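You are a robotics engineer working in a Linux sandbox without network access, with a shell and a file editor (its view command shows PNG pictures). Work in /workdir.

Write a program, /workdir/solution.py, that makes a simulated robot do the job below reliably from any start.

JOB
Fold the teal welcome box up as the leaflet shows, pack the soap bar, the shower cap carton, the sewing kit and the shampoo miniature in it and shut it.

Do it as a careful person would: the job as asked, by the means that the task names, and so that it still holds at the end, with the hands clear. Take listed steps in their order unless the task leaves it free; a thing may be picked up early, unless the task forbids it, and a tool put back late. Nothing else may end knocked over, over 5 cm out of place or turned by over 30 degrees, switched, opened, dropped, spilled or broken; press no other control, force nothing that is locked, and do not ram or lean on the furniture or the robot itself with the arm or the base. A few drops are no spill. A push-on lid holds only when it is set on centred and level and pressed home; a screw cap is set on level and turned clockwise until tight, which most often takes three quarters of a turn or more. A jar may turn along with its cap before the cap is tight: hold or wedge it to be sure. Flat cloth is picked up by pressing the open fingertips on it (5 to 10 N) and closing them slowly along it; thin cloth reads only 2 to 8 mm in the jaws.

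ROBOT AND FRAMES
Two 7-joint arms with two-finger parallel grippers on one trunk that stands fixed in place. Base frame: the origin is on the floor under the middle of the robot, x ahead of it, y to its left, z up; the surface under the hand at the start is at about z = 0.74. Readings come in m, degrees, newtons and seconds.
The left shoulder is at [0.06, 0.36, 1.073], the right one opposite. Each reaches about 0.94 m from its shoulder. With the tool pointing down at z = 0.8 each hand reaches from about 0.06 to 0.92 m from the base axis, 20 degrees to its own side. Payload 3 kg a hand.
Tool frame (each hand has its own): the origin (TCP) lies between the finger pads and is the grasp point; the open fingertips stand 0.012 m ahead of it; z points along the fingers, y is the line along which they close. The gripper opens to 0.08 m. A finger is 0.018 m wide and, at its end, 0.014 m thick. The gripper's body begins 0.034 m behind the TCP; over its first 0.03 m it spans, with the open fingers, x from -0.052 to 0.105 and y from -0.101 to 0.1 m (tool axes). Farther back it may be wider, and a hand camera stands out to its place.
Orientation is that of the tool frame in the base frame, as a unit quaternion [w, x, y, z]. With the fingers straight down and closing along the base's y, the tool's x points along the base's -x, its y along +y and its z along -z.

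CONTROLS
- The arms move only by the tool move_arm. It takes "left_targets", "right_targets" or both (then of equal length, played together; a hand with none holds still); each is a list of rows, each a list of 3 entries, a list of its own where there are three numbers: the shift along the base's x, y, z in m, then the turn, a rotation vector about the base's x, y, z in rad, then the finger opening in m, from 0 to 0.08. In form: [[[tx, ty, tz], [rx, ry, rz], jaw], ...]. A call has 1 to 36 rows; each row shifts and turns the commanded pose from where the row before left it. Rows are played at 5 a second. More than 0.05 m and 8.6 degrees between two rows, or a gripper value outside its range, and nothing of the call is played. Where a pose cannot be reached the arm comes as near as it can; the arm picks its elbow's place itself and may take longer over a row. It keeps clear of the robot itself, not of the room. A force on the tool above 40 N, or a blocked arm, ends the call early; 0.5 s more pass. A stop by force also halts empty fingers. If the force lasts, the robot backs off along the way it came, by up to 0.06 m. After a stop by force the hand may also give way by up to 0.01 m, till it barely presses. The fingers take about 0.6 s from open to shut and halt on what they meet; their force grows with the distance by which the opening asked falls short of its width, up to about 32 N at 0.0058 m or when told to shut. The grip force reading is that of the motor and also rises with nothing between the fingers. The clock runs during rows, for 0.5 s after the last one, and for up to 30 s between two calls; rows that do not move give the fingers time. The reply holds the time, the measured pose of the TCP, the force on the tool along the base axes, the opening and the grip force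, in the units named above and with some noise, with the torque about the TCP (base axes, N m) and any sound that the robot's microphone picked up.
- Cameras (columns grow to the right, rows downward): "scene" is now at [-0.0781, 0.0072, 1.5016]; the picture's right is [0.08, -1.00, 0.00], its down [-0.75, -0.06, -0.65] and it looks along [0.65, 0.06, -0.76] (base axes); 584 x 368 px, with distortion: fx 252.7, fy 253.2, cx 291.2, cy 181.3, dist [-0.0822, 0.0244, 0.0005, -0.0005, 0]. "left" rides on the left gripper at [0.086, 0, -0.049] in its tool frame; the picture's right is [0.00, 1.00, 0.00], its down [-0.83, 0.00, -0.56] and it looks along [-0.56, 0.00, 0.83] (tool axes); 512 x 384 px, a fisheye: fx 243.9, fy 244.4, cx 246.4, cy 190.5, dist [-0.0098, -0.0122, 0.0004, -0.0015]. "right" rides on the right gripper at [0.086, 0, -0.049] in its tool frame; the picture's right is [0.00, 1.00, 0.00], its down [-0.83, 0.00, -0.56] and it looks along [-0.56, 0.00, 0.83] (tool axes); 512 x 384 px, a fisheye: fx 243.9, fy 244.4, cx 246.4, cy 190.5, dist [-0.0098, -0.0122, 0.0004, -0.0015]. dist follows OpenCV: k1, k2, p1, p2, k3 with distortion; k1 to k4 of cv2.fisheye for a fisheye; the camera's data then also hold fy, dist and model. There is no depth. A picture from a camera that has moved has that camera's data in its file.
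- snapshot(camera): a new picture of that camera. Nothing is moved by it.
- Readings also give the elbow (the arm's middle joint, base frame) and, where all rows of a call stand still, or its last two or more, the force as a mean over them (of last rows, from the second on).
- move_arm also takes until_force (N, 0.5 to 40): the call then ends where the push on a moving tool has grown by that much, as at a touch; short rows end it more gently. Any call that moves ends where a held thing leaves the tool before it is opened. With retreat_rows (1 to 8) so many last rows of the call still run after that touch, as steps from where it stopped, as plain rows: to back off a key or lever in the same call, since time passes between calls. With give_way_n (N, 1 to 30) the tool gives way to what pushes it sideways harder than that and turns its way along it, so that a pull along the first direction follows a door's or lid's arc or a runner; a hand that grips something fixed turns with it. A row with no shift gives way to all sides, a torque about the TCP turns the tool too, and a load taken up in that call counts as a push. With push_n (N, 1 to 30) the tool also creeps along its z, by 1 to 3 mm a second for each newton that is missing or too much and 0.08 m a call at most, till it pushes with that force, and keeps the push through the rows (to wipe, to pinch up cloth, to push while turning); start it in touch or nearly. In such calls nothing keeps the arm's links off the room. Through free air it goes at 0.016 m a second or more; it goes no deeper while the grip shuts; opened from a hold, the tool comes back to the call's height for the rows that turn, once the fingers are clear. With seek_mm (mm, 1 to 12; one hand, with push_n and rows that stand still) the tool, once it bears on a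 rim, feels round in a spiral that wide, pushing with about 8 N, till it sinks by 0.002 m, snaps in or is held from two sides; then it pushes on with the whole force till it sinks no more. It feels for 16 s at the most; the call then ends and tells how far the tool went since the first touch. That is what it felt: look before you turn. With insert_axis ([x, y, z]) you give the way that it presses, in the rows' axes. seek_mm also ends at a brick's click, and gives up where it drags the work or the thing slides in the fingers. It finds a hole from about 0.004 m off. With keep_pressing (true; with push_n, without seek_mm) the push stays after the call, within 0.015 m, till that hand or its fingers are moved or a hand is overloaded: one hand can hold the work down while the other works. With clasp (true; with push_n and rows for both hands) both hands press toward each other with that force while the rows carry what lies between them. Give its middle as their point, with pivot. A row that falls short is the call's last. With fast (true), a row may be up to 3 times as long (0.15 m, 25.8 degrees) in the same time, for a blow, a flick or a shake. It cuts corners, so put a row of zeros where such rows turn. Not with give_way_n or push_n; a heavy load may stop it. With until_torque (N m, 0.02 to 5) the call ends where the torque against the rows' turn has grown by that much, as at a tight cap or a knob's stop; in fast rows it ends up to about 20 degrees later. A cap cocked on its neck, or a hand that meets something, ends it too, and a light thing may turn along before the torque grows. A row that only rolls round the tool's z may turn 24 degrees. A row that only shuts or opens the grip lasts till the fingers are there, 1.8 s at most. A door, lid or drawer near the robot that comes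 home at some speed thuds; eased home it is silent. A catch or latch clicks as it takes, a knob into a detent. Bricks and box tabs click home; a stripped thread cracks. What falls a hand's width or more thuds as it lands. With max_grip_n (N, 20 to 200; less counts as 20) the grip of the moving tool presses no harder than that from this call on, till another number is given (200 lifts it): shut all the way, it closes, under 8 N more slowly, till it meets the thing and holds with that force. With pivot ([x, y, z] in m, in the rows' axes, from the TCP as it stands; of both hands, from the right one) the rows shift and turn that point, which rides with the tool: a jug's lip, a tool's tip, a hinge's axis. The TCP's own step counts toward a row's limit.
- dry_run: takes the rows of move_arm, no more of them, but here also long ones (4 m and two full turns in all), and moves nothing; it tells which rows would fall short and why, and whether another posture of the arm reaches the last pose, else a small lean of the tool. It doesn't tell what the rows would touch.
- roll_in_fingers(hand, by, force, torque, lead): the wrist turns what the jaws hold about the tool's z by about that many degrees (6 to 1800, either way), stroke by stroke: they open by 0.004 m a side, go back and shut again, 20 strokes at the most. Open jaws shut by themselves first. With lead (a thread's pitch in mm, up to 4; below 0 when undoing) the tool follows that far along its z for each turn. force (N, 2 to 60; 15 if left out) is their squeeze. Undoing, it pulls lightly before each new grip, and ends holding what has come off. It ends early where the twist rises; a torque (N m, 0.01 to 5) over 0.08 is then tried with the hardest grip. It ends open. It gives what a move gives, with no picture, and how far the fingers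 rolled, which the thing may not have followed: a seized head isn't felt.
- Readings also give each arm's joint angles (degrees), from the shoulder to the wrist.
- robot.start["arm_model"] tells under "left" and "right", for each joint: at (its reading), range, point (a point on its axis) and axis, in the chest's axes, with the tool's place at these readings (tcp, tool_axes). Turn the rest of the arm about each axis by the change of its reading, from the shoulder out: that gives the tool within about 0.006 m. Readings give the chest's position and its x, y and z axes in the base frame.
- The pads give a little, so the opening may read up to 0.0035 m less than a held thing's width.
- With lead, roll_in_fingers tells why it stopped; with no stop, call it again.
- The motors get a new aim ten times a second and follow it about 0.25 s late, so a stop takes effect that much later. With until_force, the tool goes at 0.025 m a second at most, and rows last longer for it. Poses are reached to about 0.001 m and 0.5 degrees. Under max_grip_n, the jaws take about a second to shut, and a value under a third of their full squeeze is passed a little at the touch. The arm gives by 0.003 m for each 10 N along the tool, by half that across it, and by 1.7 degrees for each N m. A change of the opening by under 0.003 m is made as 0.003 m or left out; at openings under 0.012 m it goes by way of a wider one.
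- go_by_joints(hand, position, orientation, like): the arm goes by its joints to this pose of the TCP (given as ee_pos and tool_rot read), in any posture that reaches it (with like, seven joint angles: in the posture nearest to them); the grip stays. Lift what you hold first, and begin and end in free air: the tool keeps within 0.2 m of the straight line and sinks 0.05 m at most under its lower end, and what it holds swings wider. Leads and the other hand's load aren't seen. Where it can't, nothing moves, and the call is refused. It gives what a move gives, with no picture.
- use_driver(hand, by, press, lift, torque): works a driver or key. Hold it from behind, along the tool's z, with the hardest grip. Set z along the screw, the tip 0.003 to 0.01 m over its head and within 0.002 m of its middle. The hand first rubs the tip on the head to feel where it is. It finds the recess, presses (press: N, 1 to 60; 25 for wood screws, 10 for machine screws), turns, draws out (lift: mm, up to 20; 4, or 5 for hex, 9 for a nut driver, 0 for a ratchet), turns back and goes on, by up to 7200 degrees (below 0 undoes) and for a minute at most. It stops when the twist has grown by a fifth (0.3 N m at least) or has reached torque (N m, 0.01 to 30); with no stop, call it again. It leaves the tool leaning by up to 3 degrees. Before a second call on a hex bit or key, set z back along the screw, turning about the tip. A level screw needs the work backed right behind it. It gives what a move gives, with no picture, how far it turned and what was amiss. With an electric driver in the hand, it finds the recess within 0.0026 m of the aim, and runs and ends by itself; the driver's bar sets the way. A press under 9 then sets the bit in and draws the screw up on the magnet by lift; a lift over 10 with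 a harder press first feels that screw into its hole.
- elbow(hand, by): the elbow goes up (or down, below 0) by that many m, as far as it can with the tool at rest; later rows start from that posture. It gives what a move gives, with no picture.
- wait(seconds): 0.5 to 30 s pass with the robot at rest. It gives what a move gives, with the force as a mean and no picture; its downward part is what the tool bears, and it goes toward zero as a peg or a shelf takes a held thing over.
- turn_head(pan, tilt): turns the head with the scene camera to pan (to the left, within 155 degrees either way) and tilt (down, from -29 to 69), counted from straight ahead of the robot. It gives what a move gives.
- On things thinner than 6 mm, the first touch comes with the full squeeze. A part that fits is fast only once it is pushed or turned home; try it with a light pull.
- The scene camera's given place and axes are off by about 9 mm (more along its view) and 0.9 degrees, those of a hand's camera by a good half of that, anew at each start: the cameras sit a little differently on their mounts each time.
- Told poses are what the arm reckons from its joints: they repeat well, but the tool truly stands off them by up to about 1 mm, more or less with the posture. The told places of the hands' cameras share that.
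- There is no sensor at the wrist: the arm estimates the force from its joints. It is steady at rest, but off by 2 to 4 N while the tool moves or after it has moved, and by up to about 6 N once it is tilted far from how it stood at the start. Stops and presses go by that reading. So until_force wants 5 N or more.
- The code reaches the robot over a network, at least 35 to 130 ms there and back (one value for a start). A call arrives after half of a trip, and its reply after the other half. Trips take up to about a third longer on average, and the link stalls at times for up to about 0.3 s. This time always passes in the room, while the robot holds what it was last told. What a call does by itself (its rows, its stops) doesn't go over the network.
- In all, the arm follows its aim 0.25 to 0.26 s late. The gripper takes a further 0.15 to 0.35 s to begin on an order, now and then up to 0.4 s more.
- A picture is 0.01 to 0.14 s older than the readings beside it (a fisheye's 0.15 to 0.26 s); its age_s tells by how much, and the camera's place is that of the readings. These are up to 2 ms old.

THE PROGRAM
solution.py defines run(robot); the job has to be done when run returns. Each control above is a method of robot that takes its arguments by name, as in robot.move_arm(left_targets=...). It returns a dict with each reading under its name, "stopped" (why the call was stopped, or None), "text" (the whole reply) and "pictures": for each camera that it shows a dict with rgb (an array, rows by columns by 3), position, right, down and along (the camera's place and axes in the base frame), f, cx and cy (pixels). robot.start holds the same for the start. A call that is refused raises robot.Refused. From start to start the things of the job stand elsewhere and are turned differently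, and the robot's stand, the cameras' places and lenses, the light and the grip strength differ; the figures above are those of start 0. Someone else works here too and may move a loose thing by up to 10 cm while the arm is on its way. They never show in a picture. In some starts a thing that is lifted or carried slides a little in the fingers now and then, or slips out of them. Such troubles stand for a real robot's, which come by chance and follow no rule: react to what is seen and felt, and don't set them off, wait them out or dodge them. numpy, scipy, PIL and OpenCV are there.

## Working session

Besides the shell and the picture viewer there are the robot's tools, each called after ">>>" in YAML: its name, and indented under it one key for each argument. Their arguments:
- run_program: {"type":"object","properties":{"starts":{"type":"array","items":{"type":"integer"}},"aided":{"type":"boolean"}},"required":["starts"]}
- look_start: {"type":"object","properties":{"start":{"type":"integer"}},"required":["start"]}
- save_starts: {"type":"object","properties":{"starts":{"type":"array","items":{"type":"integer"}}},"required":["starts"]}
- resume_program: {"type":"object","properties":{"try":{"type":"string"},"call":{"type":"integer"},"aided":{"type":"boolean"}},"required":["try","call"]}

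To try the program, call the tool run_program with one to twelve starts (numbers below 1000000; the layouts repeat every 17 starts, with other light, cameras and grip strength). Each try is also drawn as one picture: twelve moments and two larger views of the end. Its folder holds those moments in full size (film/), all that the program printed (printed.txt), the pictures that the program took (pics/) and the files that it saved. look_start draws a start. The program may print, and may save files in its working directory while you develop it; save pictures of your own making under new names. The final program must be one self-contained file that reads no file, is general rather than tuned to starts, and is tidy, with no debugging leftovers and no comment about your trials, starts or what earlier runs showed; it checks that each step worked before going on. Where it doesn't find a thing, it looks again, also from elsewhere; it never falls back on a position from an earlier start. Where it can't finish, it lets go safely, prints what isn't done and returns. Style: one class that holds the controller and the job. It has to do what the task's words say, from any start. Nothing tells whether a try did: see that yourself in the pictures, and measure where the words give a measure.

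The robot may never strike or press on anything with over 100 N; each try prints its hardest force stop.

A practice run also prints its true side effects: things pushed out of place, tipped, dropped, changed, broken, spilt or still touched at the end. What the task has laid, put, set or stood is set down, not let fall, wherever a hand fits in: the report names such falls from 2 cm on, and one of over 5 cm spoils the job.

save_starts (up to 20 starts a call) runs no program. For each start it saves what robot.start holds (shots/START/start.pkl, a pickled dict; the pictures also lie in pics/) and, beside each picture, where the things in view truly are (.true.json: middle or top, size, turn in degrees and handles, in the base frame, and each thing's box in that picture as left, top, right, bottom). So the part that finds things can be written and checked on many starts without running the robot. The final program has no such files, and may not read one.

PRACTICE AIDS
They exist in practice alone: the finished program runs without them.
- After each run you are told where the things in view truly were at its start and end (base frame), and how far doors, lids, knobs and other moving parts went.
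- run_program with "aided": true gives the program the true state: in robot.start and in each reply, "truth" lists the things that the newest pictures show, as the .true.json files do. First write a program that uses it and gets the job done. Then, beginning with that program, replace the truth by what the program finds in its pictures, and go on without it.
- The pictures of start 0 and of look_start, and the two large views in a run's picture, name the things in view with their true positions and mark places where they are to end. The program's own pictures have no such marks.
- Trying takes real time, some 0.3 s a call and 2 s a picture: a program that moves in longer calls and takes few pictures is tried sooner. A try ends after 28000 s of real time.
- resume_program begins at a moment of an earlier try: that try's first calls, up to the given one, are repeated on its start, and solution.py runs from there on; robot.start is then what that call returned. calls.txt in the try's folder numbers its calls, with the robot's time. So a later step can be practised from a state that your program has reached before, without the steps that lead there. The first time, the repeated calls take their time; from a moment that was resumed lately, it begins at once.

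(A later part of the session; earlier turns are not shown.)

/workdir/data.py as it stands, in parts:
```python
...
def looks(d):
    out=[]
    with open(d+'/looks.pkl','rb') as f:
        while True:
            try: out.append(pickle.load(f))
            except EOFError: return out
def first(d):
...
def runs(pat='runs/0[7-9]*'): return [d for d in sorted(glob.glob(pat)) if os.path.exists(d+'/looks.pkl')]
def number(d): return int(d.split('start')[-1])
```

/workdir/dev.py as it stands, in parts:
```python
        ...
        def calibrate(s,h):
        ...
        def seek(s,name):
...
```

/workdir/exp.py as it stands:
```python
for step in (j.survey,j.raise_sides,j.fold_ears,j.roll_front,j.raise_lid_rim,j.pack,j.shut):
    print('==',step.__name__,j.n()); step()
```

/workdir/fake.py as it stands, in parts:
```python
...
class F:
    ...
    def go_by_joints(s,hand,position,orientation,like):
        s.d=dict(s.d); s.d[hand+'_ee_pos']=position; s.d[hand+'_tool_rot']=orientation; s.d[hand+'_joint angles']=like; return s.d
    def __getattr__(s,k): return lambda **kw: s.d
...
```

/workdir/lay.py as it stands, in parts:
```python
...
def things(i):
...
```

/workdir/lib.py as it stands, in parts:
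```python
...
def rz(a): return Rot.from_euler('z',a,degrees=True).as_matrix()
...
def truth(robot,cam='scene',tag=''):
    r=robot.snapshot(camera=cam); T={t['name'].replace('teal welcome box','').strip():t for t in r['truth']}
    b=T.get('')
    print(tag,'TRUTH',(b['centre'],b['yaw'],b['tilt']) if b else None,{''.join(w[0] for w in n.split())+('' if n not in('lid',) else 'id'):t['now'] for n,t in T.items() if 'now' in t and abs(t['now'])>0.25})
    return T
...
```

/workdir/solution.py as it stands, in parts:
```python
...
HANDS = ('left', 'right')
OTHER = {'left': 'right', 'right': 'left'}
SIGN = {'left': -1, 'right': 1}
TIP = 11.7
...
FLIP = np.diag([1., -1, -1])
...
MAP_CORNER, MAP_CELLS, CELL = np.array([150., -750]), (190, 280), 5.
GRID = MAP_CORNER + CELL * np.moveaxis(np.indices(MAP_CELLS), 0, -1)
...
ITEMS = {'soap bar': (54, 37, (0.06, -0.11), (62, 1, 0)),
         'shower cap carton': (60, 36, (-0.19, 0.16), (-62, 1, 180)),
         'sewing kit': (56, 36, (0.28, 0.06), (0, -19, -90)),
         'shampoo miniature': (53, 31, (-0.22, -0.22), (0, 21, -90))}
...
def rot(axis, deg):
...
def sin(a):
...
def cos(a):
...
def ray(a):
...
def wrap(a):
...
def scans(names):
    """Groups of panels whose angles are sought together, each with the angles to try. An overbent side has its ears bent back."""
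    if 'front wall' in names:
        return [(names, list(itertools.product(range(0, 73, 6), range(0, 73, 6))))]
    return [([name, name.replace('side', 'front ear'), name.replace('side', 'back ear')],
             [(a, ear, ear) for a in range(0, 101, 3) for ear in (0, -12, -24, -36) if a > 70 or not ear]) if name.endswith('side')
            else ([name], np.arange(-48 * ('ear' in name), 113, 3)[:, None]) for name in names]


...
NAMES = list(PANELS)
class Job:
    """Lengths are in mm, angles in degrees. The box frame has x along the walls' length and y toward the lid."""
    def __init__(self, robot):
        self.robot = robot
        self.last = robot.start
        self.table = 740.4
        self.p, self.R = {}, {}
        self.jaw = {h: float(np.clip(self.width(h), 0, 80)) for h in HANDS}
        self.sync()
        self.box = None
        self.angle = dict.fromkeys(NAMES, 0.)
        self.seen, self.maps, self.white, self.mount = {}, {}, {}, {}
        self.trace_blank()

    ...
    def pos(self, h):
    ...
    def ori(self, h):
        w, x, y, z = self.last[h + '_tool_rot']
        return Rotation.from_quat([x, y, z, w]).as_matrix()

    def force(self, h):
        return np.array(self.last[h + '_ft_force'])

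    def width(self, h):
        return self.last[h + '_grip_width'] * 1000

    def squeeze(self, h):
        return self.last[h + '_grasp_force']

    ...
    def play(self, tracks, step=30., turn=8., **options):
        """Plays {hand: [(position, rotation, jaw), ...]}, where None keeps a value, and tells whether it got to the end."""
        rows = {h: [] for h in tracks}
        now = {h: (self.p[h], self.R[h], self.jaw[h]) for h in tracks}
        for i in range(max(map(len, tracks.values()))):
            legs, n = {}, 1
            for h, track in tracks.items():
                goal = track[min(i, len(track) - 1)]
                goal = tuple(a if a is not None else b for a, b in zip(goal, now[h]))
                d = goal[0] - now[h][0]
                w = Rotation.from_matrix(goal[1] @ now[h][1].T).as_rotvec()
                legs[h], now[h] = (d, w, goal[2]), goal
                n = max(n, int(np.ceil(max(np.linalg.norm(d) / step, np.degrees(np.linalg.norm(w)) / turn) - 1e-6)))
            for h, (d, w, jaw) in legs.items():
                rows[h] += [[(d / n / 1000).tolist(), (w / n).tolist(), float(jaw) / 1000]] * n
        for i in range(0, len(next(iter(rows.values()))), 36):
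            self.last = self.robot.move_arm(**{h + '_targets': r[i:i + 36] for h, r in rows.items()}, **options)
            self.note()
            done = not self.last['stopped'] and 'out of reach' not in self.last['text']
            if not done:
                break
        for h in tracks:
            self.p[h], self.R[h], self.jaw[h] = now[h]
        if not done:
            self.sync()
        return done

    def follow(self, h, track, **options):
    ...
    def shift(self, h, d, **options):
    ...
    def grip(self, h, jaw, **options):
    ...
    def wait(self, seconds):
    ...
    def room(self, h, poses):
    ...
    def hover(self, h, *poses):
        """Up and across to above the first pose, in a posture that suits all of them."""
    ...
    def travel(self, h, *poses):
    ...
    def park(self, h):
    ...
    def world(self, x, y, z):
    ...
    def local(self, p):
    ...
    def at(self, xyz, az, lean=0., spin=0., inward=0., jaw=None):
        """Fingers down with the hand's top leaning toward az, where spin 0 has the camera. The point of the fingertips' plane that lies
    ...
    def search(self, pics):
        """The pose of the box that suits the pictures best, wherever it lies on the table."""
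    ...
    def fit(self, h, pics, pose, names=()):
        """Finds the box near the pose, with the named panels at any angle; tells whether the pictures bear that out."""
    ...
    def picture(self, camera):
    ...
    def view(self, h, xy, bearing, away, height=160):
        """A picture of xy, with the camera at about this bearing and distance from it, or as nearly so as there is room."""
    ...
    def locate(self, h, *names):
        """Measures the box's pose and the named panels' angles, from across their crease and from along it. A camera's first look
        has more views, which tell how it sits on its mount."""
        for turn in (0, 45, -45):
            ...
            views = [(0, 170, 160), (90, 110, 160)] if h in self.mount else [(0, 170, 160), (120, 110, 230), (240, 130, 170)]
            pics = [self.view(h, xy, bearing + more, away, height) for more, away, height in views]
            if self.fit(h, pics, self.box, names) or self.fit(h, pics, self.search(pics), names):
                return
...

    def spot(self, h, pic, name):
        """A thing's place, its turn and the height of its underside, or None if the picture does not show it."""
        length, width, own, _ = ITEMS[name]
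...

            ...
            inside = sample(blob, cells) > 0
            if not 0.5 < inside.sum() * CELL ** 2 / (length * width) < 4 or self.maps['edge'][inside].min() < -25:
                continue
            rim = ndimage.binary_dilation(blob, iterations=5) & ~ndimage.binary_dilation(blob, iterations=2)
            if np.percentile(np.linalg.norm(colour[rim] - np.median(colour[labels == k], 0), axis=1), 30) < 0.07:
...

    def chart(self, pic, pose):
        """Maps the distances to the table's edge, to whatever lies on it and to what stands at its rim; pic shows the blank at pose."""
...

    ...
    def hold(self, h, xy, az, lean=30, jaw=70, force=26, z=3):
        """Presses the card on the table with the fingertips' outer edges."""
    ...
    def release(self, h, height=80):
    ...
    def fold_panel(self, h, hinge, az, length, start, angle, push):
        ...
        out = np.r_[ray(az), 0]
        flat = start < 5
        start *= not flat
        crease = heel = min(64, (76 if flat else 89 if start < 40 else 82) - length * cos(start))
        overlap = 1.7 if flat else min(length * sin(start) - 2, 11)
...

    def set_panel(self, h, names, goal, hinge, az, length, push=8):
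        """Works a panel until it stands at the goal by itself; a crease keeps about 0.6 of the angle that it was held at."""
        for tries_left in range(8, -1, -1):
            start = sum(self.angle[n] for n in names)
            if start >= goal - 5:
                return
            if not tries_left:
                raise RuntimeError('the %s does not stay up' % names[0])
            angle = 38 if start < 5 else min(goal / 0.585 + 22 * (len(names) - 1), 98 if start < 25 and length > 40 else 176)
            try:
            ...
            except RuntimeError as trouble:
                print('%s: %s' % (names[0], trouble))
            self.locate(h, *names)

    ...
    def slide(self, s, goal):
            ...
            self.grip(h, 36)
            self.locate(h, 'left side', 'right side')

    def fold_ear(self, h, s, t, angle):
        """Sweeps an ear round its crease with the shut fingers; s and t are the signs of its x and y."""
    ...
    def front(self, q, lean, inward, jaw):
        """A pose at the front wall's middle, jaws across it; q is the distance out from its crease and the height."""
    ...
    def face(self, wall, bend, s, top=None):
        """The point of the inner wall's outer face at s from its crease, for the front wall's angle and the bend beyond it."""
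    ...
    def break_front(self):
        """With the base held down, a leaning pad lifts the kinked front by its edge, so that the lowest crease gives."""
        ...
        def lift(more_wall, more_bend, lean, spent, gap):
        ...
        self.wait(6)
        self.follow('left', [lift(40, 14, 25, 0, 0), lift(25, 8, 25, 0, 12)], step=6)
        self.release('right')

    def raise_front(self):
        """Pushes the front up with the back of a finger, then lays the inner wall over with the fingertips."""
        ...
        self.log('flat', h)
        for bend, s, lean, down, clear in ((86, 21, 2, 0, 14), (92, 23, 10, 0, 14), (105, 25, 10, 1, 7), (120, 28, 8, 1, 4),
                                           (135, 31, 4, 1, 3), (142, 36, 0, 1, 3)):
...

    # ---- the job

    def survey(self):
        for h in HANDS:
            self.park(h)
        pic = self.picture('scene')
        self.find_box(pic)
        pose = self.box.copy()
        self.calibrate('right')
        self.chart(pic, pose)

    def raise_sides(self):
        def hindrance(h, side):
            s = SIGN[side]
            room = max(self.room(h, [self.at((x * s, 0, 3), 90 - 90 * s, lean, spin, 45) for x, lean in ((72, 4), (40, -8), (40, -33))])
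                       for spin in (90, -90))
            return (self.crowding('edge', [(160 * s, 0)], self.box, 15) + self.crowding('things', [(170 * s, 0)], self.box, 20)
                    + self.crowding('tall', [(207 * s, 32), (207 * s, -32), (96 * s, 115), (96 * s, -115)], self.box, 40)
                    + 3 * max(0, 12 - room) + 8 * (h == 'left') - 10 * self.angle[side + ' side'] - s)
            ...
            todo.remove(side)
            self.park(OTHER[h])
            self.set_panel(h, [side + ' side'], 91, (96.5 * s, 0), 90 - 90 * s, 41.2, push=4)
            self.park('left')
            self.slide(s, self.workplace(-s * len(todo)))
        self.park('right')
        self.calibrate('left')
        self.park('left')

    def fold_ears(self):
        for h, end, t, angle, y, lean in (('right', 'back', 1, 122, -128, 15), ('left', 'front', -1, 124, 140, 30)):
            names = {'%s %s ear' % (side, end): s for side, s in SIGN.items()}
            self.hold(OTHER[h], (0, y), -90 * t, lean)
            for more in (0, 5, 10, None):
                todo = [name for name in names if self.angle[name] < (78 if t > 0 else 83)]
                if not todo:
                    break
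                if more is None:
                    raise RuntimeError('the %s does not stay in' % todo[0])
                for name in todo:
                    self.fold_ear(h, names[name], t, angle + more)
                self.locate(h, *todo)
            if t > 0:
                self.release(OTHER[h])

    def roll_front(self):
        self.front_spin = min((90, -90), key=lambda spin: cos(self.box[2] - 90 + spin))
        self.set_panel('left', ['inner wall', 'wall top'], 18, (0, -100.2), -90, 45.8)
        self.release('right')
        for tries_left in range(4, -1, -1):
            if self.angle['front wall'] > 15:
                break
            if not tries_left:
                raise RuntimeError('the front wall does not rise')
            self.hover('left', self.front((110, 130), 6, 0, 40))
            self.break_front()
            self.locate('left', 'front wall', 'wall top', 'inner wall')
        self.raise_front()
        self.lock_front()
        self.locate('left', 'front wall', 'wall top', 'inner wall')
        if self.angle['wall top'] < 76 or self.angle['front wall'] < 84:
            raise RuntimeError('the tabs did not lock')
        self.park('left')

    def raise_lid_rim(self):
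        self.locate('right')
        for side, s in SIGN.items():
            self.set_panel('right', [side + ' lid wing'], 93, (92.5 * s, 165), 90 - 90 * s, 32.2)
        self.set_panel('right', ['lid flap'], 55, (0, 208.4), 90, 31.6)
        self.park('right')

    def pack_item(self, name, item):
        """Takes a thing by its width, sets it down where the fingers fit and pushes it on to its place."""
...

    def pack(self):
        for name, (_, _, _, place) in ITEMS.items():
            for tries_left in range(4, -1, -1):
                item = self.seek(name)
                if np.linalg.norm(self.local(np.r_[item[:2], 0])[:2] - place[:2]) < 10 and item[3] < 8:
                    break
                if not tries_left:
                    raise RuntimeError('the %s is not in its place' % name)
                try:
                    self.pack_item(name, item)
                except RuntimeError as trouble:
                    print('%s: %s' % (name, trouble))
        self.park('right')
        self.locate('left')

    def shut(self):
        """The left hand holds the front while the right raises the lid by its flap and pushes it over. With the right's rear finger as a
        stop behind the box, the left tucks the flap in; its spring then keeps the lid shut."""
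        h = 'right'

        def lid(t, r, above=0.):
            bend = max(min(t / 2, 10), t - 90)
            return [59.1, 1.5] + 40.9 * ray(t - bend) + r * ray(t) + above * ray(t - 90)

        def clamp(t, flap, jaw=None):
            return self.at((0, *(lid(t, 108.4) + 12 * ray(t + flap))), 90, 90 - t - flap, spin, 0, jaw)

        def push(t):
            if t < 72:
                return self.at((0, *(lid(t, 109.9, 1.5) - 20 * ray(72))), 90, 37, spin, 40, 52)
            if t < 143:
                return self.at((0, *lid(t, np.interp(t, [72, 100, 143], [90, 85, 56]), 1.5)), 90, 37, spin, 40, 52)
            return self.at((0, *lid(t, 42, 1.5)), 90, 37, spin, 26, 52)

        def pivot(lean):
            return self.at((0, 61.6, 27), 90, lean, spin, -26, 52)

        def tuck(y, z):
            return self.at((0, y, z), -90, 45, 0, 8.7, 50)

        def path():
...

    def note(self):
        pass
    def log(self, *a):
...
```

```bash
cd /workdir; python - <<'E'
s=open('solution.py').read()
def rep(a,b,n=1):
    global s
    assert s.count(a)>=1,a
    assert n==0 or s.count(a)==n,(a,s.count(a))
    s=s.replace(a,b)
def between(a,b,new):
    global s
    i=s.index(a); k=s.index(b,i); s=s[:i]+new+s[k:]
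# item spotting near a place
rep('''    def spot(self, h, pic, name):
        """A thing's place, its turn and the height of its underside, or None if the picture does not show it."""''','''    def spot(self, h, pic, name, near):
        """A thing's place, its turn and the height of its underside, or None if the picture does not show it near that point."""''')
rep('''            if not 0.5 < inside.sum() * CELL ** 2 / (length * width) < 4 or self.maps['edge'][inside].min() < -25:
                continue
''','''            if not (0.5 < inside.sum() * CELL ** 2 / (length * width) < 4 and np.linalg.norm(GRID[inside].mean(0) - near) < 200
                    and self.maps['edge'][inside].min() > -25 and self.maps['tall'][inside].mean() > 0):
                continue
''')
rep('''    def chart(self, pic, pose):''','''    def seek(self, name):
        """Looks for a thing where it was last, then on the tray, in the box and all over the table."""
        tray = GRID.reshape(-1, 2)[np.argmin(np.where(self.maps['tall'] > 0, self.maps['things'], 0))]
        table = GRID[10::40, 20::40][self.maps['edge'][10::40, 20::40] > 0]
        last = self.seen.get(name, tray)
        for k, xy in enumerate([last, last, tray, tray, self.box[:2], *sorted(table, key=lambda xy: np.linalg.norm(xy - last))]):
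            h = 'left' if xy[1] > -270 else 'right'
            boxed = np.linalg.norm(xy - self.box[:2]) < 100
            self.park(OTHER[h])
            with contextlib.suppress(RuntimeError):
                pic = self.view(h, xy, 180 + SIGN[h] * 70 * (k % 2), 60 if boxed else 120, 160 - 25 * (k % 2))
                item = self.spot(h, pic, name, xy)
                if boxed and not self.fit(h, [pic], self.box):
                    self.locate(h)
                if item is not None:
                    self.seen[name] = item[:2]
                    return item
        raise RuntimeError('the %s was not found' % name)

    def chart(self, pic, pose):''')
rep('''    if 'front wall' in names:
        return [(names, list(itertools.product(range(0, 73, 6), range(0, 73, 6))))]
''','''    if 'front wall' in names or 'back wall' in names:
        return [(names, list(itertools.product(range(0, 97, 6), repeat=2)))]
''')
# clicks
rep("            self.note()\n            done =","            self.note()\n            self.clicks += self.last['text'].count('click')\n            done =")
rep("        self.box = None\n","        self.box, self.front_spin, self.clicks = None, 90, 0\n")
rep("            self.locate(h, 'left side', 'right side')","            self.locate(h, 'left side' if s < 0 else 'right side')")
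rep('''        self.follow('left', [lift(40, 14, 25, 0, 0), lift(25, 8, 25, 0, 12)], step=6)
        self.release('right')
''','''        self.follow('left', [lift(40, 14, 25, 0, 0), lift(25, 8, 25, 0, 12)], step=6)
        self.release('right')
        self.park('right')
''')
between("        for bend, s, lean, down, clear in ((86","    # ---- the job",'''        for row in ((86, 21, 2, 0, 14), (92, 23, 10, 0, 14), (105, 25, 10, 1, 7), (120, 28, 8, 1, 4)):
            self.straddle(*row)
        self.release('right')
        self.park('right')

    def straddle(self, bend, s, lean, down, clear):
        """One finger bears on the inner wall at s from its crease while the other stays clear outside the front wall."""
        q = self.face(91, bend, s, 90)
        jaw = (clear - q[0]) / cos(lean)
        self.pinch(q - [0, down], lean, jaw / 2, jaw)
        self.log('pinch %d' % bend, 'left')

    def pinch(self, q, lean, inward, jaw):
        """A step of the fingers at the front, with time for the jaws to follow."""
        track = [self.front(q, lean + d, inward, jaw) for d in (0.1, -0.1, 0.1, 0)]
        if not any(self.play({'left': track}, step=3, max_grip_n=20) for _ in range(6)):
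            raise RuntimeError('the fingers were stopped at the front wall')

    def lock_front(self):
        """Pinches the inner wall shut at its foot, then pushes it down; tells whether both tabs clicked into their slots."""
        h = 'left'
        self.straddle(135, 31, 4, 1, 3)
        self.straddle(142, 36, 0, 1, 3)
        self.angle.update({'front wall': 89.5, 'wall top': 75, 'inner wall': 104})
        self.angle.update({name: 90 for name in NAMES if name.endswith(('side', 'front ear'))})
        self.clicks = 0
        self.pinch((-31, 4.5), 0, 17, 34)
        self.log('low', h)
        for jaw in (30, 26, 22, 18, 14, 10, 0):
            self.pinch((1.5 - max(jaw, 10), 5.5), 0, max(jaw, 10) / 2, jaw)
        self.log('shut', h)
        if self.width(h) < 13:
            for z, jaw in ((5.5, 13), (5.5, 16), (12, 16), (12, 0)):
                self.pinch((-3.4, z), 0, 0, jaw)
            for z, lean in ((6, 0), (5, -4), (4, -8), (3, -12), (2, -15)):
                if self.clicks < 2:
                    self.pinch((-3.4, z), lean, 0, 0)
                    self.log('push %d' % z, h)
        self.play({h: [self.front((-3.4, 11), 0, 0, 0)]}, step=3)
        self.grip(h, 45)
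        return self.clicks >= 2

    def carry(self, name, item):
        """Takes a thing by its width and sets it down in the box, short of its place, where the fingers fit."""
        _, width, _, (x, y, az) = ITEMS[name]

        def grasp(z, jaw=None):
            return np.r_[item[:2], self.table + item[3] + z + TIP], rot('z', item[2] + flip) @ FLIP, jaw

        def inside(z):
            return self.at((*([x, y] - 19 * ray(az)), z), az, 0, spin)

        options = {}
        for h, flip, spin in itertools.product(HANDS, (0, 180), (90, -90)):
            turn = abs(wrap(self.box[2] + az + spin - item[2] - flip))
            options[h, flip, spin] = self.room(h, [grasp(6), inside(10)]) - turn / 30 + 15 * (h == 'left')
        h, flip, spin = max(options, key=options.get)
        self.park(OTHER[h])
        self.hover(h, grasp(50, width + 22), grasp(6), inside(10))
        for _ in range(4):
            self.follow(h, [grasp(50)])
            before, item = item, self.spot(h, self.picture(h), name, item[:2])
            if item is None:
                raise RuntimeError('it is not where it was')
            item[2] = before[2] + wrap(2 * (item[2] - before[2])) / 2
            if np.linalg.norm(item[:2] - before[:2]) < 6 and abs(item[2] - before[2]) < 15:
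                break
        self.seen[name] = item[:2]
        self.follow(h, [grasp(50), grasp(24)])
        self.follow(h, [grasp(5.5)], step=3, until_force=10)
        self.grip(h, 0, max_grip_n=20)
        self.log('grasp', h)
        end, R, _ = inside(58)
        way = end[:2] - item[:2]
        near = item[:2] + way * max(0, 1 - 170 / np.linalg.norm(way))
        level = self.table + TIP + max(38, item[3] + 17)
        try:
            for pose in (np.r_[item[:2], level], None, None), (np.r_[near, level], R, None), (np.r_[near, end[2]], R, None), (end, R, None):
                for tries_left in range(3, -1, -1):
                    if abs(self.width(h) - width) > 5 or not tries_left:
                        raise RuntimeError('it was missed or lost, or the hand was stopped')
                    if self.play({h: [pose]}, step=20):
                        break
        finally:
            self.seen[name] = self.pos(h)[:2]
            self.set_down(h)

    def set_down(self, h):
        """Lowers what the hand holds until it rests, lets go and lifts clear."""
        if self.width(h) > 8:
            for z, step in ((24, 5), (14, 2), (7.5, 1.5)):
                self.shift(h, [0, 0, min(0, self.table + TIP + z - self.p[h][2])], step=step, until_force=7)
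            self.log('down', h)
            self.grip(h, min(self.width(h) + 8, 80))
        self.shift(h, [0, 0, 50], max_grip_n=200)

    def push(self, name, back, aside):
        """Pushes a thing on to its place with the shut fingers; it lies back from that place and aside of it."""
        _, width, _, (x, y, az) = ITEMS[name]

        def track(spin):
            return [self.at((*([x, y] - (width / 2 + gap) * ray(az) - aside * ray(az + 90)), z), az, 0, spin, 0, 0)
                    for gap, z in ((back + 22, 30), (back + 22, 9), (13, 9), (19, 9), (19, 70))]

        h, spin = max(itertools.product(HANDS, (90, -90)), key=lambda way: min(self.room(way[0], track(way[1])), 12) + (way[0] == 'left'))
        poses = track(spin)
        self.park(OTHER[h])
        self.travel(h, *poses)
        self.follow(h, poses[1:2], step=4, until_force=10)
        self.follow(h, poses[2:], step=5)
        self.seen[name] = self.world(x, y, 0)[:2]

    def lid(self, t, r, above=0.):
        """The point at r along the lid and above its outer face, as y and z, when it has swung by t in all."""
        bend = max(min(t / 2, 10), t - 90)
        return [59.1, 1.5] + 40.9 * ray(t - bend) + r * ray(t) + above * ray(t - 90)

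    def swing_lid(self):
        """The left hand holds the front while the right raises the lid by its flap and pushes it over. With the right's rear finger as a
        stop behind the box, the left tucks the flap in; its spring then keeps the lid shut."""
        h = 'right'

        def clamp(t, flap, jaw=None):
            return self.at((0, *(self.lid(t, 108.4) + 12 * ray(t + flap))), 90, 90 - t - flap, spin, 0, jaw)

        def push(t):
            if t < 72:
                return self.at((0, *(self.lid(t, 109.9, 1.5) - 20 * ray(72))), 90, 37, spin, 40, 52)
            if t < 143:
                return self.at((0, *self.lid(t, np.interp(t, [72, 100, 143], [90, 85, 56]), 1.5)), 90, 37, spin, 40, 52)
            return self.at((0, *self.lid(t, 42, 1.5)), 90, 37, spin, 26, 52)

        def pivot(lean):
            return self.at((0, 61.6, 27), 90, lean, spin, -26, 52)

        def tuck(y, z):
            return self.at((0, y, z), -90, 45, 0, 8.7, 50)

        def path():
            return [clamp(0, 75, 40), clamp(65, 62), push(30), push(90), push(160), pivot(22)]

        rooms = {}
        for spin in (90, -90):
            rooms[spin] = self.room(h, path())
        spin = max(rooms, key=rooms.get)
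        low, R, _ = push(30)
        low = low + rot('z', self.box[2]) @ [0, 25, 0]
        self.park(h)
        self.hold('left', (0, -56), -90, lean=45, jaw=50, force=20, z=45)
        if self.angle['back wall'] + self.angle['lid'] < 28:
            self.travel(h, *path())
            self.grip(h, 0, max_grip_n=20)
            self.log('clamp', h)
            if not 1.2 < self.width(h) < 6:
                raise RuntimeError('the lid flap was missed')
            self.follow(h, [clamp(t, 75 - t / 5) for t in range(5, 66, 5)])
            self.wait(8)
            self.follow(h, [clamp(t, 62) for t in range(60, 29, -5)])
            self.grip(h, 52)
            self.shift(h, self.ori(h) @ [0, 0, -35])
        else:
            self.hover(h, (low, R, 52), *path()[2:])
        self.follow(h, [(low + [0, 0, 80], R, None), (low, R, None)])
        self.follow(h, [push(t) for t in (*range(30, 143, 4), 145, 148)])
        self.log('over')
        self.release('left', 0)
        self.follow('left', [tuck(-90, 75), tuck(-90, 100)])
        self.follow(h, [push(t) for t in (152, 156, 158)])
        self.follow('left', [tuck(-74, 95), tuck(-59, 79)], step=10)
        self.follow('left', [tuck(-56.5, 76), tuck(-48.5, 69.5), tuck(-42.7, 67.6), tuck(-38.5, 67.6)], step=2)
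        self.log('tucked')
        self.play({h: [pivot(lean) for lean in (35, 33, 31, 29)], 'left': [tuck(-39, 64.6), tuck(-39.5, 62.6)]})
        self.log('down')
        self.follow('left', [tuck(-50, 62.6)], step=2)
        self.follow('left', [tuck(-110, 115)])
        self.follow(h, [pivot(lean) for lean in (27, 25, 23)])
        self.log('lid', h)
        self.shift(h, rot('z', self.box[2]) @ [0, 5, 16], step=2)
        self.park(h)

    def let_go(self):
        """Opens the jaws a little where they hold something, then takes both hands up and away."""
        for h in HANDS:
            if self.squeeze(h) > 3 and self.width(h) > 1:
                self.grip(h, min(self.width(h) + 14, 80))
            self.release(h)
        for h in HANDS + HANDS:
            with contextlib.suppress(RuntimeError):
                self.park(h)

''')
between("    def survey(self):","    def raise_sides(self):",'''    def survey(self):
        for h in HANDS:
            self.park(h)
        for pan, tilt in ((None, None), (0, 45), (-25, 45), (25, 45)):
            if pan is not None:
                self.last = self.robot.turn_head(pan=pan, tilt=tilt)
            pic = self.picture('scene')
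            self.box = pose = self.search([pic])
            if pose is not None:
                self.chart(pic, pose)
                self.locate('right')
                self.chart(pic, pose)
                return
        raise RuntimeError('the box is not in sight')

''')
rep('''            self.park(OTHER[h])
            self.set_panel(h, [side + ' side']''','''            self.park(OTHER[h])
            if h == 'left':
                self.locate(h)
            self.set_panel(h, [side + ' side']''')
rep("        self.calibrate('left')\n","        self.locate('left')\n")
between("    def roll_front(self):","    def raise_lid_rim(self):",'''    def roll_front(self):
        self.front_spin = min((90, -90), key=lambda spin: cos(self.box[2] - 90 + spin))
        if self.angle['front wall'] < 15:
            self.set_panel('left', ['wall top'], 18, (0, -100.2), -90, 45.8)
            self.release('right')
        for tries_left in range(4, -1, -1):
            if self.angle['front wall'] >= 15:
                break
            if not tries_left:
                raise RuntimeError('the front wall does not rise')
            self.hover('left', self.front((110, 130), 6, 0, 40))
            self.break_front()
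            self.locate('left', 'front wall', 'wall top')
        if self.angle['inner wall'] < 60:
            self.raise_front()
        else:
            self.travel('left', self.front((-31, 55), 0, 17, 34), self.front((-4, 6), -12, 0, 0))
        if not self.lock_front():
            raise RuntimeError('the tabs did not click')
        self.angle.update({'wall top': 80, 'inner wall': 99})
        self.park('left')

''')
between("    def pack_item(self","    def note(self):",'''    def pack(self):
        for name, (_, _, _, (x, y, az)) in ITEMS.items():
            for tries_left in range(7, -1, -1):
                item = self.seek(name)
                lies = self.local(np.r_[item[:2], 0])
                back, aside, _ = rot('z', -az) @ ([x, y, 0] - lies)
                in_line = item[3] < 8 and abs(aside) < 14 and -15 < back < 32 and abs(cos(item[2] - self.box[2] - az)) < 0.45
                if in_line and back < 6 or tries_left < 3 and abs(lies[0]) < 80 and abs(lies[1]) < 42 and item[3] < 23:
                    break
                if not tries_left:
                    raise RuntimeError('the %s is not in the box' % name)
                try:
                    self.push(name, back, aside) if in_line else self.carry(name, item)
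                except RuntimeError as trouble:
                    print('The %s: %s.' % (name, trouble))
        self.park('right')
        self.locate('left')

    def shut(self):
        for tries_left in range(3, -1, -1):
            if self.angle['back wall'] + self.angle['lid'] > 160:
                self.angle['lid flap'] = 86
                self.hold('left', (0, -59), -90, lean=0, force=12, z=45)
                self.log('pressed', 'left')
                self.release('left')
                self.locate('left', 'back wall', 'lid')
                if self.angle['back wall'] + self.angle['lid'] > 174:
                    return self.park('left')
            elif tries_left:
                self.swing_lid()
                self.locate('left', 'back wall', 'lid')
        raise RuntimeError('the lid does not stay shut')

    def run(self):
        """Does the steps in turn. After a trouble it lets go, looks at the panels that were in hand and takes the step up again."""
        steps = [('find the box', self.survey, None),
                 ('raise the sides', self.raise_sides, ['left side', 'right side']),
                 ('turn the ears in', self.fold_ears, []),
                 ('roll the front wall over', self.roll_front, ['front wall', 'wall top']),
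                 ("raise the lid's wings and flap", self.raise_lid_rim, []),
                 ('pack the four things', self.pack, []),
                 ('shut the lid', self.shut, ['back wall', 'lid'])]
        for k, (title, step, panels) in enumerate(steps):
            self.log('== ' + title, 'left')
            for attempt in range(4):
                try:
                    if attempt and panels is not None:
                        self.locate('left', *panels)
                    step()
                    break
                except (RuntimeError, self.robot.Refused) as trouble:
                    print('Trouble while trying to %s: %s.' % (title, trouble))
                    self.let_go()
            else:
                print('Not done: %s.' % ', '.join(title for title, _, _ in steps[k:]))
                return
        print('The box is folded, packed and shut.')

''')
rep("min(goal / 0.585 + 22 * (len(names) - 1),","min(goal / 0.585 + 22 * (name == 'wall top'),")
rep("    def set_panel(self, h, names, goal,","    def set_panel(self, h, name, goal,")
rep("            start = sum(self.angle[n] for n in names)\n","            start = self.angle[name]\n")
rep("does not stay up' % names[0])","does not stay up' % name)")
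rep("                print('%s: %s' % (names[0], trouble))\n            self.locate(h, *names)","                print('The %s: %s.' % (name, trouble))\n            self.locate(h, name)")
rep("self.set_panel(h, [side + ' side'],","self.set_panel(h, side + ' side',")
rep("['wall top'], 18","'wall top', 18")
rep("[side + ' lid wing'], 93","side + ' lid wing', 93")
rep("['lid flap'], 55","'lid flap', 55")
open('solution.py','w').write(s)
E
grep -n "locate IW,WT" runs/079*/log.txt | cut -c1-140
```

```text
runs/079_start17/log.txt:32:#283 locate IW,WT 8 8 7 7 6 10 9 8 6 | 529,-199,-160 WT=7
runs/079_start17/log.txt:33:#309 locate IW,WT 1 5 5 5 4 3 2 6 | 529,-200,-160 WT=20
runs/079_start19/log.txt:30:#288 locate IW,WT 10 10 8 8 6 14 12 9 8 | 530,-195,-159 WT=7
runs/079_start19/log.txt:31:#316 locate IW,WT 10 8 7 5 3 3 2 6 | 531,-195,-159 WT=21
runs/079_start20/log.txt:33:#241 locate IW,WT 8 7 6 6 14 13 11 9 7 | 492,-175,-160 WT=7
runs/079_start20/log.txt:34:#269 locate IW,WT 8 7 5 4 3 3 2 5 | 492,-176,-160 WT=21
runs/079_start21/log.txt:34:#291 locate IW,WT 7 7 5 13 12 11 10 7 6 | 540,-190,-160 WT=7
runs/079_start21/log.txt:35:#319 locate IW,WT 7 7 5 4 3 3 2 6 | 541,-190,-160 WT=18
runs/079_start22/log.txt:33:#280 locate IW,WT 10 9 9 9 8 7 6 10 9 | 551,-211,-160 WT=7
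runs/079_start22/log.txt:34:#305 locate IW,WT 3 1 5 5 4 3 3 6 | 551,-211,-160 WT=21
runs/079_start25/log.txt:31:#236 locate IW,WT 8 8 7 6 15 14 12 10 8 | 542,-194,-160 WT=7
runs/079_start25/log.txt:32:#264 locate IW,WT 8 7 5 5 3 2 6 5 | 542,-194,-160 WT=21
runs/079_start27/log.txt:32:#275 locate IW,WT 6 6 5 14 12 10 9 7 6 | 540,-191,-160 WT=7
runs/079_start27/log.txt:33:#303 locate IW,WT 8 6 6 4 4 3 6 5 | 540,-191,-160 WT=20
```

```bash
cd /workdir; df -h . | tail -1; du -sh runs; python - <<'E'
s=open('solution.py').read()
def rep(a,b,n=1):
    global s
    assert s.count(a)==n,(a,s.count(a))
    s=s.replace(a,b)
def between(a,b,new):
    global s
    i=s.index(a); k=s.index(b,i); s=s[:i]+new+s[k:]
between("    def fold_ears(self):","        for tries_left in range(4, -1, -1):\n            if self.angle['front wall']",'''    def fold_ears(self):
        for h, end, t, angle, y, lean in (('right', 'back', 1, 122, -128, 15), ('left', 'front', -1, 124, 140, 30)):
            names = {'%s %s ear' % (side, end): s for side, s in SIGN.items()}
            for more in (0, 5, 10, None):
                todo = [name for name in names if self.angle[name] < (78 if t > 0 else 82)]
                if not todo:
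                    break
                if more is None:
                    raise RuntimeError('the %s does not stay in' % todo[0])
                self.park(h)
                self.hold(OTHER[h], (0, y), -90 * t, lean)
                for name in todo:
                    self.fold_ear(h, names[name], t, angle + more)
                self.release(OTHER[h])
                self.park(OTHER[h])
                self.locate(h, *todo)

    def roll_front(self):
        self.front_spin = min((90, -90), key=lambda spin: cos(self.box[2] - 90 + spin))
        if self.angle['front wall'] < 15:
            self.park('left')
            self.hold('right', (0, 140), 90)
            self.set_panel('left', 'wall top', 18, (0, -100.2), -90, 45.8)
            self.release('right')
''')
rep('''            start = self.angle[name]
''','''            start = self.angle[name] if length * sin(self.angle[name]) > 3.8 else 0
''')
rep("angle = 38 if start < 5 else","angle = 38 if not start else")
rep('''        flat = start < 5
        start *= not flat
''','''        flat = not start
''')
rep("                    self.let_go()\n","                    self.note(trouble)\n                    self.let_go()\n")
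rep("except (RuntimeError, self.robot.Refused) as trouble:\n                    print('Trouble","except Exception as trouble:\n                    print('Trouble")
rep("    def note(self):","    def note(self, trouble=None):")
open('solution.py','w').write(s)
E
cp dev.py dev_v1.py; cat > dev.py <<'E'
"""Logging subclass: vision drives, the truth (when there) is only compared; with FIX it overrides gross errors."""
import numpy as np, traceback, pickle, time, builtins, os, cv2
from lib import rz
np.set_printoptions(precision=1, suppress=True, linewidth=160)
FIX=True
AB={'left side':'LS','right side':'RS','left front ear':'lfe','right front ear':'rfe','left back ear':'lbe','right back ear':'rbe','front wall':'FW','wall top':'WT','inner wall':'IW','back wall':'BW','lid':'LID','left lid wing':'lw','right lid wing':'rw','lid flap':'FLAP'}
PIV={'right side':(96.5,0),'left side':(-96.5,0),'back wall':(0,59.1),'front wall':(0,-59.2),'':(0,0)}
def named(truth): return {t['name'].replace('teal welcome box','').strip():t for t in truth}
def wrap(a): return (a+180)%360-180
def pose_of(T):
    A=[];P=[]
    for n,q in PIV.items():
        if n in T: A.append(q); P.append(np.array(T[n].get('pivot',T[n]['centre'])[:2])*1000)
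    if len(A)<2 and '' not in T: return None
    A=np.array(A);P=np.array(P); yaw=T['']['yaw'] if '' in T else 0
    if len(A)>2 or '' not in T:
        a=A-A.mean(0); p=P-P.mean(0); yaw=np.degrees(np.arctan2((a[:,0]*p[:,1]-a[:,1]*p[:,0]).sum(),(a*p).sum()))
    return np.r_[(P-A@rz(yaw)[:2,:2].T).mean(0),yaw]
def slim(pic): return {k:(cv2.imencode('.png',v)[1] if k=='rgb' else v) for k,v in pic.items() if k not in('colour','valid','teal')}
def make(Job):
    class Dev(Job):
        def note(s,trouble=None):
            if trouble is not None: return print('   ',repr(trouble)[:60],[(f.name,f.lineno) for f in traceback.extract_tb(trouble.__traceback__)[1:]])
            for l in s.last['text'].split('\n'):
                if l and not l.startswith(('time_s','left_','right_','chest','head','left joints','right joints','stops so')) and 'changed by as much' not in l: print('   !',s.n(),l[:110])
        def posed(s,h,q,room):
            got=np.array(s.last[h+'_joint angles'])
            if room<7 or abs(got-q).max()>25: print('   posture',s.n(),[f.name for f in traceback.extract_stack()[-5:-2] if f.name not in('travel','<module>')],h,q.round(),'room %.0f'%room,got.round())
        def n(s): return '#%d'%(s.robot._c[0])
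        def picture(s,cam):
            pic=Job.picture(s,cam); pic['T']=named(s.robot.reply.get('truth',[])); return pic
        def keep(s,kind,pics,**k):
            with open('looks.pkl','ab') as f: pickle.dump(dict(kind=kind,n=s.n(),pics=[slim(p) for p in pics],mount=dict(s.mount),white=dict(s.white),**k),f)
            s.kept+=1
        def chart(s,pic,pose): s.keep('chart',[pic],pose=pose,box=s.box); Job.chart(s,pic,pose)
        def fit(s,h,pics,pose,names=()):
            if pose is None: return False
            T={}
            for p in pics: T.update(p['T'])
            if T and len(pics)>1 and (pose_of(T) is None or any(n not in T for n in names)): T={**named(s.robot.snapshot(camera='scene')['truth']),**T}
            s.keep('fit',pics,h=h,pose=pose.copy(),angle=dict(s.angle),names=names,T=T)
            ok=Job.fit(s,h,pics,pose,names); b=pose_of(T); e=np.zeros(3) if b is None else s.box-b; e[2]=wrap(e[2])
            err={n:s.angle[n]-T[n]['now'] for n in AB if n in T}
            bad=abs(e).max()>3 or any(abs(err.get(n,0))>5 for n in names)
            print(s.n(),'L%d'%(s.kept-1),h[0],len(pics),'ok' if ok else 'NO','%d %d/%d'%(s.found[0],*(100*s.found[1])),'%.0f,%.0f,%.0f'%tuple(s.box),e if b is not None else '',
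                  ' '.join('%s=%.0f/%s'%(AB[n],s.angle[n],'%.0f'%T[n]['now'] if n in T else '?') for n in AB if n in names or abs(err.get(n,0))>7),' '.join(getattr(s,'trace',[])),'<<<' if bad and ok else ''); s.trace=[]
            s.shown.update({AB[n]:T[n]['now'] for n in names if n in T})
            if FIX and ok and bad and b is not None: s.box=b; s.angle.update({n:T[n]['now'] for n in AB if n in T})
            return ok
        def spot(s,h,pic,name,near):
            s.keep('item',[pic],h=h,name=name,near=near,box=s.box.copy()); x=Job.spot(s,h,pic,name,near); t=pic['T'].get(name); out=''
            if x is not None: out='%.2f %s local %s'%(s.found,x.round(),s.local(np.r_[x[:2],0])[:2].round())
            if t is not None:
                c=np.array(t['centre'])*1000
                out+=' truth %s'%c if x is None else ' err %s %.0f z%.0f tilt %s'%(rz(-t['yaw'])[:2,:2]@(x[:2]-c[:2]),wrap(2*(x[2]-t['yaw']))/2,x[3]-(c[2]-8.5-s.table),t.get('tilt'))
            print(s.n(),'L%d'%(s.kept-1),name[:7],'NONE' if x is None else '',out); return x
        def log(s,tag,h=None):
            if tag.startswith('=='): return print(tag,s.n())
            B=rz(s.box[2]); out=''
            for k in ([h] if h else ('left','right')):
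                out+=' %s %s F%s w%.1f g%.0f'%(k[0].upper(),s.local(s.pos(k)+s.ori(k)@[0,0,11.7]),np.int32(np.round(B.T@s.force(k))),s.width(k),s.squeeze(k))
            ch={}
            if 'truth' in s.robot.start and tag in ('up','pinch 120','pinch 142','low','shut','over','tucked','lid','pressed'):
                T=named(s.robot.snapshot(camera='scene').get('truth',[])); ch={a:T[n]['now'] for n,a in AB.items() if n in T and abs(T[n]['now']-s.shown.get(a,0))>1.4}; s.shown.update(ch)
            if not tag.startswith('lift'): print(s.n(),tag+out,'|',' '.join('%s=%.0f'%c for c in ch.items()))
    return Dev
class Count:
    def __init__(s,r): s._r=r; s._c=[0]; s.start=r.start; s.Refused=r.Refused
    def __getattr__(s,k):
        f=getattr(s._r,k)
        def g(**kw):
            s._c[0]+=1
            try: s.reply=f(**kw)
            except s.Refused as e: print('   refused #%d'%s._c[0],k,str(e)[:110]); raise
            return s.reply
        return g
def main(Job,robot):
    f=open('log.txt','w'); p=builtins.print
    def pr(*a,**k): p(*a,**k,file=f); f.flush()
    builtins.print=pr
    j=make(Job)(Count(robot)); j.shown={}; j.kept=0; t0=time.time()
    try: exec(open('/workdir/exp.py').read(),dict(j=j,np=np,**{k:v for k,v in Job.__init__.__globals__.items() if k not in('np',)}))
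    except Exception as e: print(repr(e),[(f.name,f.lineno) for f in traceback.extract_tb(e.__traceback__)[1:]])
    print('end',j.n(),j.last['time_s'],'real %.0f'%(time.time()-t0)); builtins.print=p
E
echo 'j.run()' > exp.py; python -c "
import pickle; s=pickle.load(open('shots/7/start.pkl','rb')); print({k:(v if k!='rgb' else v.shape) for k,v in s['pictures']['left'].items()})"
```

```text
/dev/vda        252G  3.0G   79G   4% /
1.6G	runs
{'position': array([0.4246, 0.2005, 1.0546]), 'right': array([ 5.e-04,  1.e+00, -2.e-04]), 'down': array([ 8.270e-01, -3.000e-04,  5.621e-01]), 'along': array([ 5.621e-01, -4.000e-04, -8.270e-01]), 'f': 243.9, 'cx': 246.4, 'cy': 190.5, 'fy': 244.4, 'dist': array([-0.0098, -0.0122,  0.0004, -0.0015]), 'model': 'fisheye', 'age_s': 0.21, 'rgb': (384, 512, 3)}
```

```bash
cd /workdir; cat > fake.py <<'E'
"""Dry check against a robot that only follows its rows. usage: fake.py layout..."""
import pickle,numpy as np,sys,lib,dev,solution,lay,os,data,time
from solution import *
from scipy.spatial.transform import Rotation as Rot
OLD={data.number(d)%17:d for d in data.runs('runs/07*')}
class F:
    Refused=KeyError
    def __init__(s,N):
        s.start=pickle.load(open(f'shots/{N}/start.pkl','rb')); s.d=dict(s.start); s.d['text']='';s.d['stopped']=None
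        if N in OLD: s.d['pictures']['scene']=data.first(OLD[N])['pic']
    def move_arm(s,**k):
        s.d=dict(s.d)
        for h in('left','right'):
            for t,w,j in k.get(h+'_targets',[]):
                assert np.linalg.norm(t)<=.05 and np.degrees(np.linalg.norm(w))<=8.6 and 0<=j<=.08,(t,w,j)
                s.d[h+'_ee_pos']=list(np.add(s.d[h+'_ee_pos'],t)); s.d[h+'_tool_rot']=lib.R2q(Rot.from_rotvec(w).as_matrix()@lib.q2R(s.d[h+'_tool_rot'])); s.d[h+'_grip_width']=max(j,s.least); s.d[h+'_grasp_force']=10; s.d[h+'_ft_force']=[0,0,25]; s.d['text']='click, click'
        return s.d
    least=0.0027
    def go_by_joints(s,hand,position,orientation,like):
        s.d=dict(s.d); s.d[hand+'_ee_pos']=position; s.d[hand+'_tool_rot']=orientation; s.d[hand+'_joint angles']=like; return s.d
    def __getattr__(s,k): return lambda **kw: s.d
make=dev.make
for N in map(int,sys.argv[1:]):
    f=F(N); T=lay.things(N); where={n:np.r_[np.array(T[n]['centre'][:2])*1000,T[n]['yaw'],3.5] for n in ITEMS}; views=[]
    def make2(Job):
        D=make(Job)
        class E(D):
            def note(s,t=None):
                if t is not None: D.note(s,t)
            def fit(s,h,pics,pose,names=()):
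                s.mount[h]=np.zeros(6)
                for n in names: s.angle[n]=14 if s.angle[n]<5 and 'ear' not in n and len(names)<2 else 30 if 'wall top' in names else 92
                return True
            def view(s,h,xy,bearing,away,height=160):
                t=time.time(); pic=D.view(s,h,xy,bearing,away,height); c=s.p[h][:2]+86*s.R[h][:2,0]-xy; b=np.degrees(np.arctan2(c[1],c[0]))
                views.append('%s%.0f/%.0f/%.0f'%(h[0],wrap(b-bearing),wrap(np.degrees(np.arctan2(s.R[h][1,0],s.R[h][0,0]))-b),np.linalg.norm(c)-away)+('(%.1fs)'%(time.time()-t) if time.time()-t>1.5 else '')); return pic
            def locate(s,h,*n): views.append('|'+','.join(dev.AB[k] for k in n)); D.locate(s,h,*n)
            def keep(s,*a,**k): pass
            def spot(s,h,pic,n,near): return where[n].copy()
            def carry(s,n,i):
                f.least=0.034; D.carry(s,n,i); f.least=0.0027; x,y,az=ITEMS[n][3]; where[n]=np.r_[s.world(*([x,y]-19*ray(az)),0)[:2],s.box[2]+az+90,3]
            def push(s,n,*a):
                D.push(s,n,*a); x,y,az=ITEMS[n][3]; where[n][:2]=s.world(x,y,0)[:2]
        return E
    dev.make=make2
    dev.main(solution.Job,f)
    L=open('log.txt').read().split('\n'); print(N,'\n'.join([l for l in L if 'posture' in l or 'Trouble' in l or 'Error' in l or l.startswith('The ')][:8]+L[-2:-1]))
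    print(' '.join(v if v[1:] not in('0/0/0','-0/0/0','0/-0/0','-0/-0/0','0/0/-0','-0/0/-0','0/-0/-0','-0/-0/-0') else '.' for v in views).replace('-0','0'))
E
python fake.py 2 5 10 16
```

```text
2 The box is folded, packed and shut.
end #695 0.0 real 6
| . . . |RS . . |RS . . |RS r-180/0/0 . | l180/0/0 . . |LS l0/-22/0 . |LS l0/-22/0 . | l180/0/0 . |lbe,rbe . . |lfe,rfe . . |WT . l0/22/0 |FW,WT . . | . . |lw . . |lw . . |rw . . |rw . . |FLAP . . |FLAP . . . . . . . . . . . . . . | l180/0/0 . |BW,LID l180/0/0 l0/-22/0 |BW,LID l180/0/0 l0/-22/0
5 The box is folded, packed and shut.
end #702 0.0 real 6
| . . . |LS . . |LS . . |LS . . |RS . . |RS . . |RS r-180/0/0 . | l-180/0/0 . . |lbe,rbe . . |lfe,rfe . . |WT . l0/22/0 |FW,WT . . | . . |lw r180/0/0 . |lw r180/0/0 . |rw . . |rw . . |FLAP . . |FLAP . . . . . . . . . . . . . . | l-180/0/0 . |BW,LID l-180/0/0 l0/-22/0 |BW,LID l-180/0/0 l0/-22/0
10 The box is folded, packed and shut.
end #696 0.0 real 6
| r-180/0/0 . . |RS . . |RS . . |RS r-180/0/0 . | l180/0/0 . . |LS l0/-22/0 . |LS l0/-22/0 . | l180/0/0 . |lbe,rbe . . |lfe,rfe . . |WT . l0/22/0 |FW,WT . . | . . |lw . . |lw . . |rw . . |rw . . |FLAP . . |FLAP . . . . . . . . . . . . . . | l180/0/0 . |BW,LID l180/0/0 l0/-22/0 |BW,LID l180/0/0 l0/-22/0
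16    posture #177 ['fold_ears', 'fold_ear'] right [  0. -10.  13. 171.   9.  11.  -6.] room 3 [  0. -10.  13. 171.   9.  11.  -6.]
The box is folded, packed and shut.
end #701 0.0 real 6
| . . . | l180/22/0 l0/-22/60 l0/44/60 |LS . . |LS . . |LS r-180/0/0 . | l180/0/0 . |RS . . |RS . . | l180/0/0 . |lbe,rbe . . |lfe,rfe . . |WT . l0/22/0 |FW,WT . . | . . |lw r-180/0/0 r0/-22/0 |lw r-180/0/0 r0/-22/0 |rw r0/22/0 . |rw r0/22/0 . |FLAP . r0/-22/0 |FLAP . r0/-22/0 . . . . . . . . . . . . | l180/0/0 . |BW,LID l180/0/0 . |BW,LID l180/0/0 .
```

```bash
cd /workdir; sed -i "s/pics = \[self.view(h, xy, bearing + more, away, height) for/pics = [self.view(h, xy, bearing + more, away, height + 60 * ('lid' in names)) for/" solution.py; grep -n "'lid' in names" solution.py | cut -c1-60; python fake.py 13 | head -3
```

```text
511:            pics = [self.view(h, xy, bearing + more, awa
13 The box is folded, packed and shut.
end #688 0.0 real 6
| . . . |LS . . |LS . . |LS r180/0/0 . |RS . . |RS . . | l-180/0/0 . . |lbe,rbe . . |lfe,rfe . . |WT . l0/22/0 |FW,WT . . | . . |lw r180/0/0 . |lw r180/0/0 . |rw . . |rw . . |FLAP . . |FLAP . . . . . . . . . . . . . . | l-180/0/0 . |BW,LID l-180/0/0 l0/-22/0 |BW,LID l-180/0/0 l0/-22/0
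```

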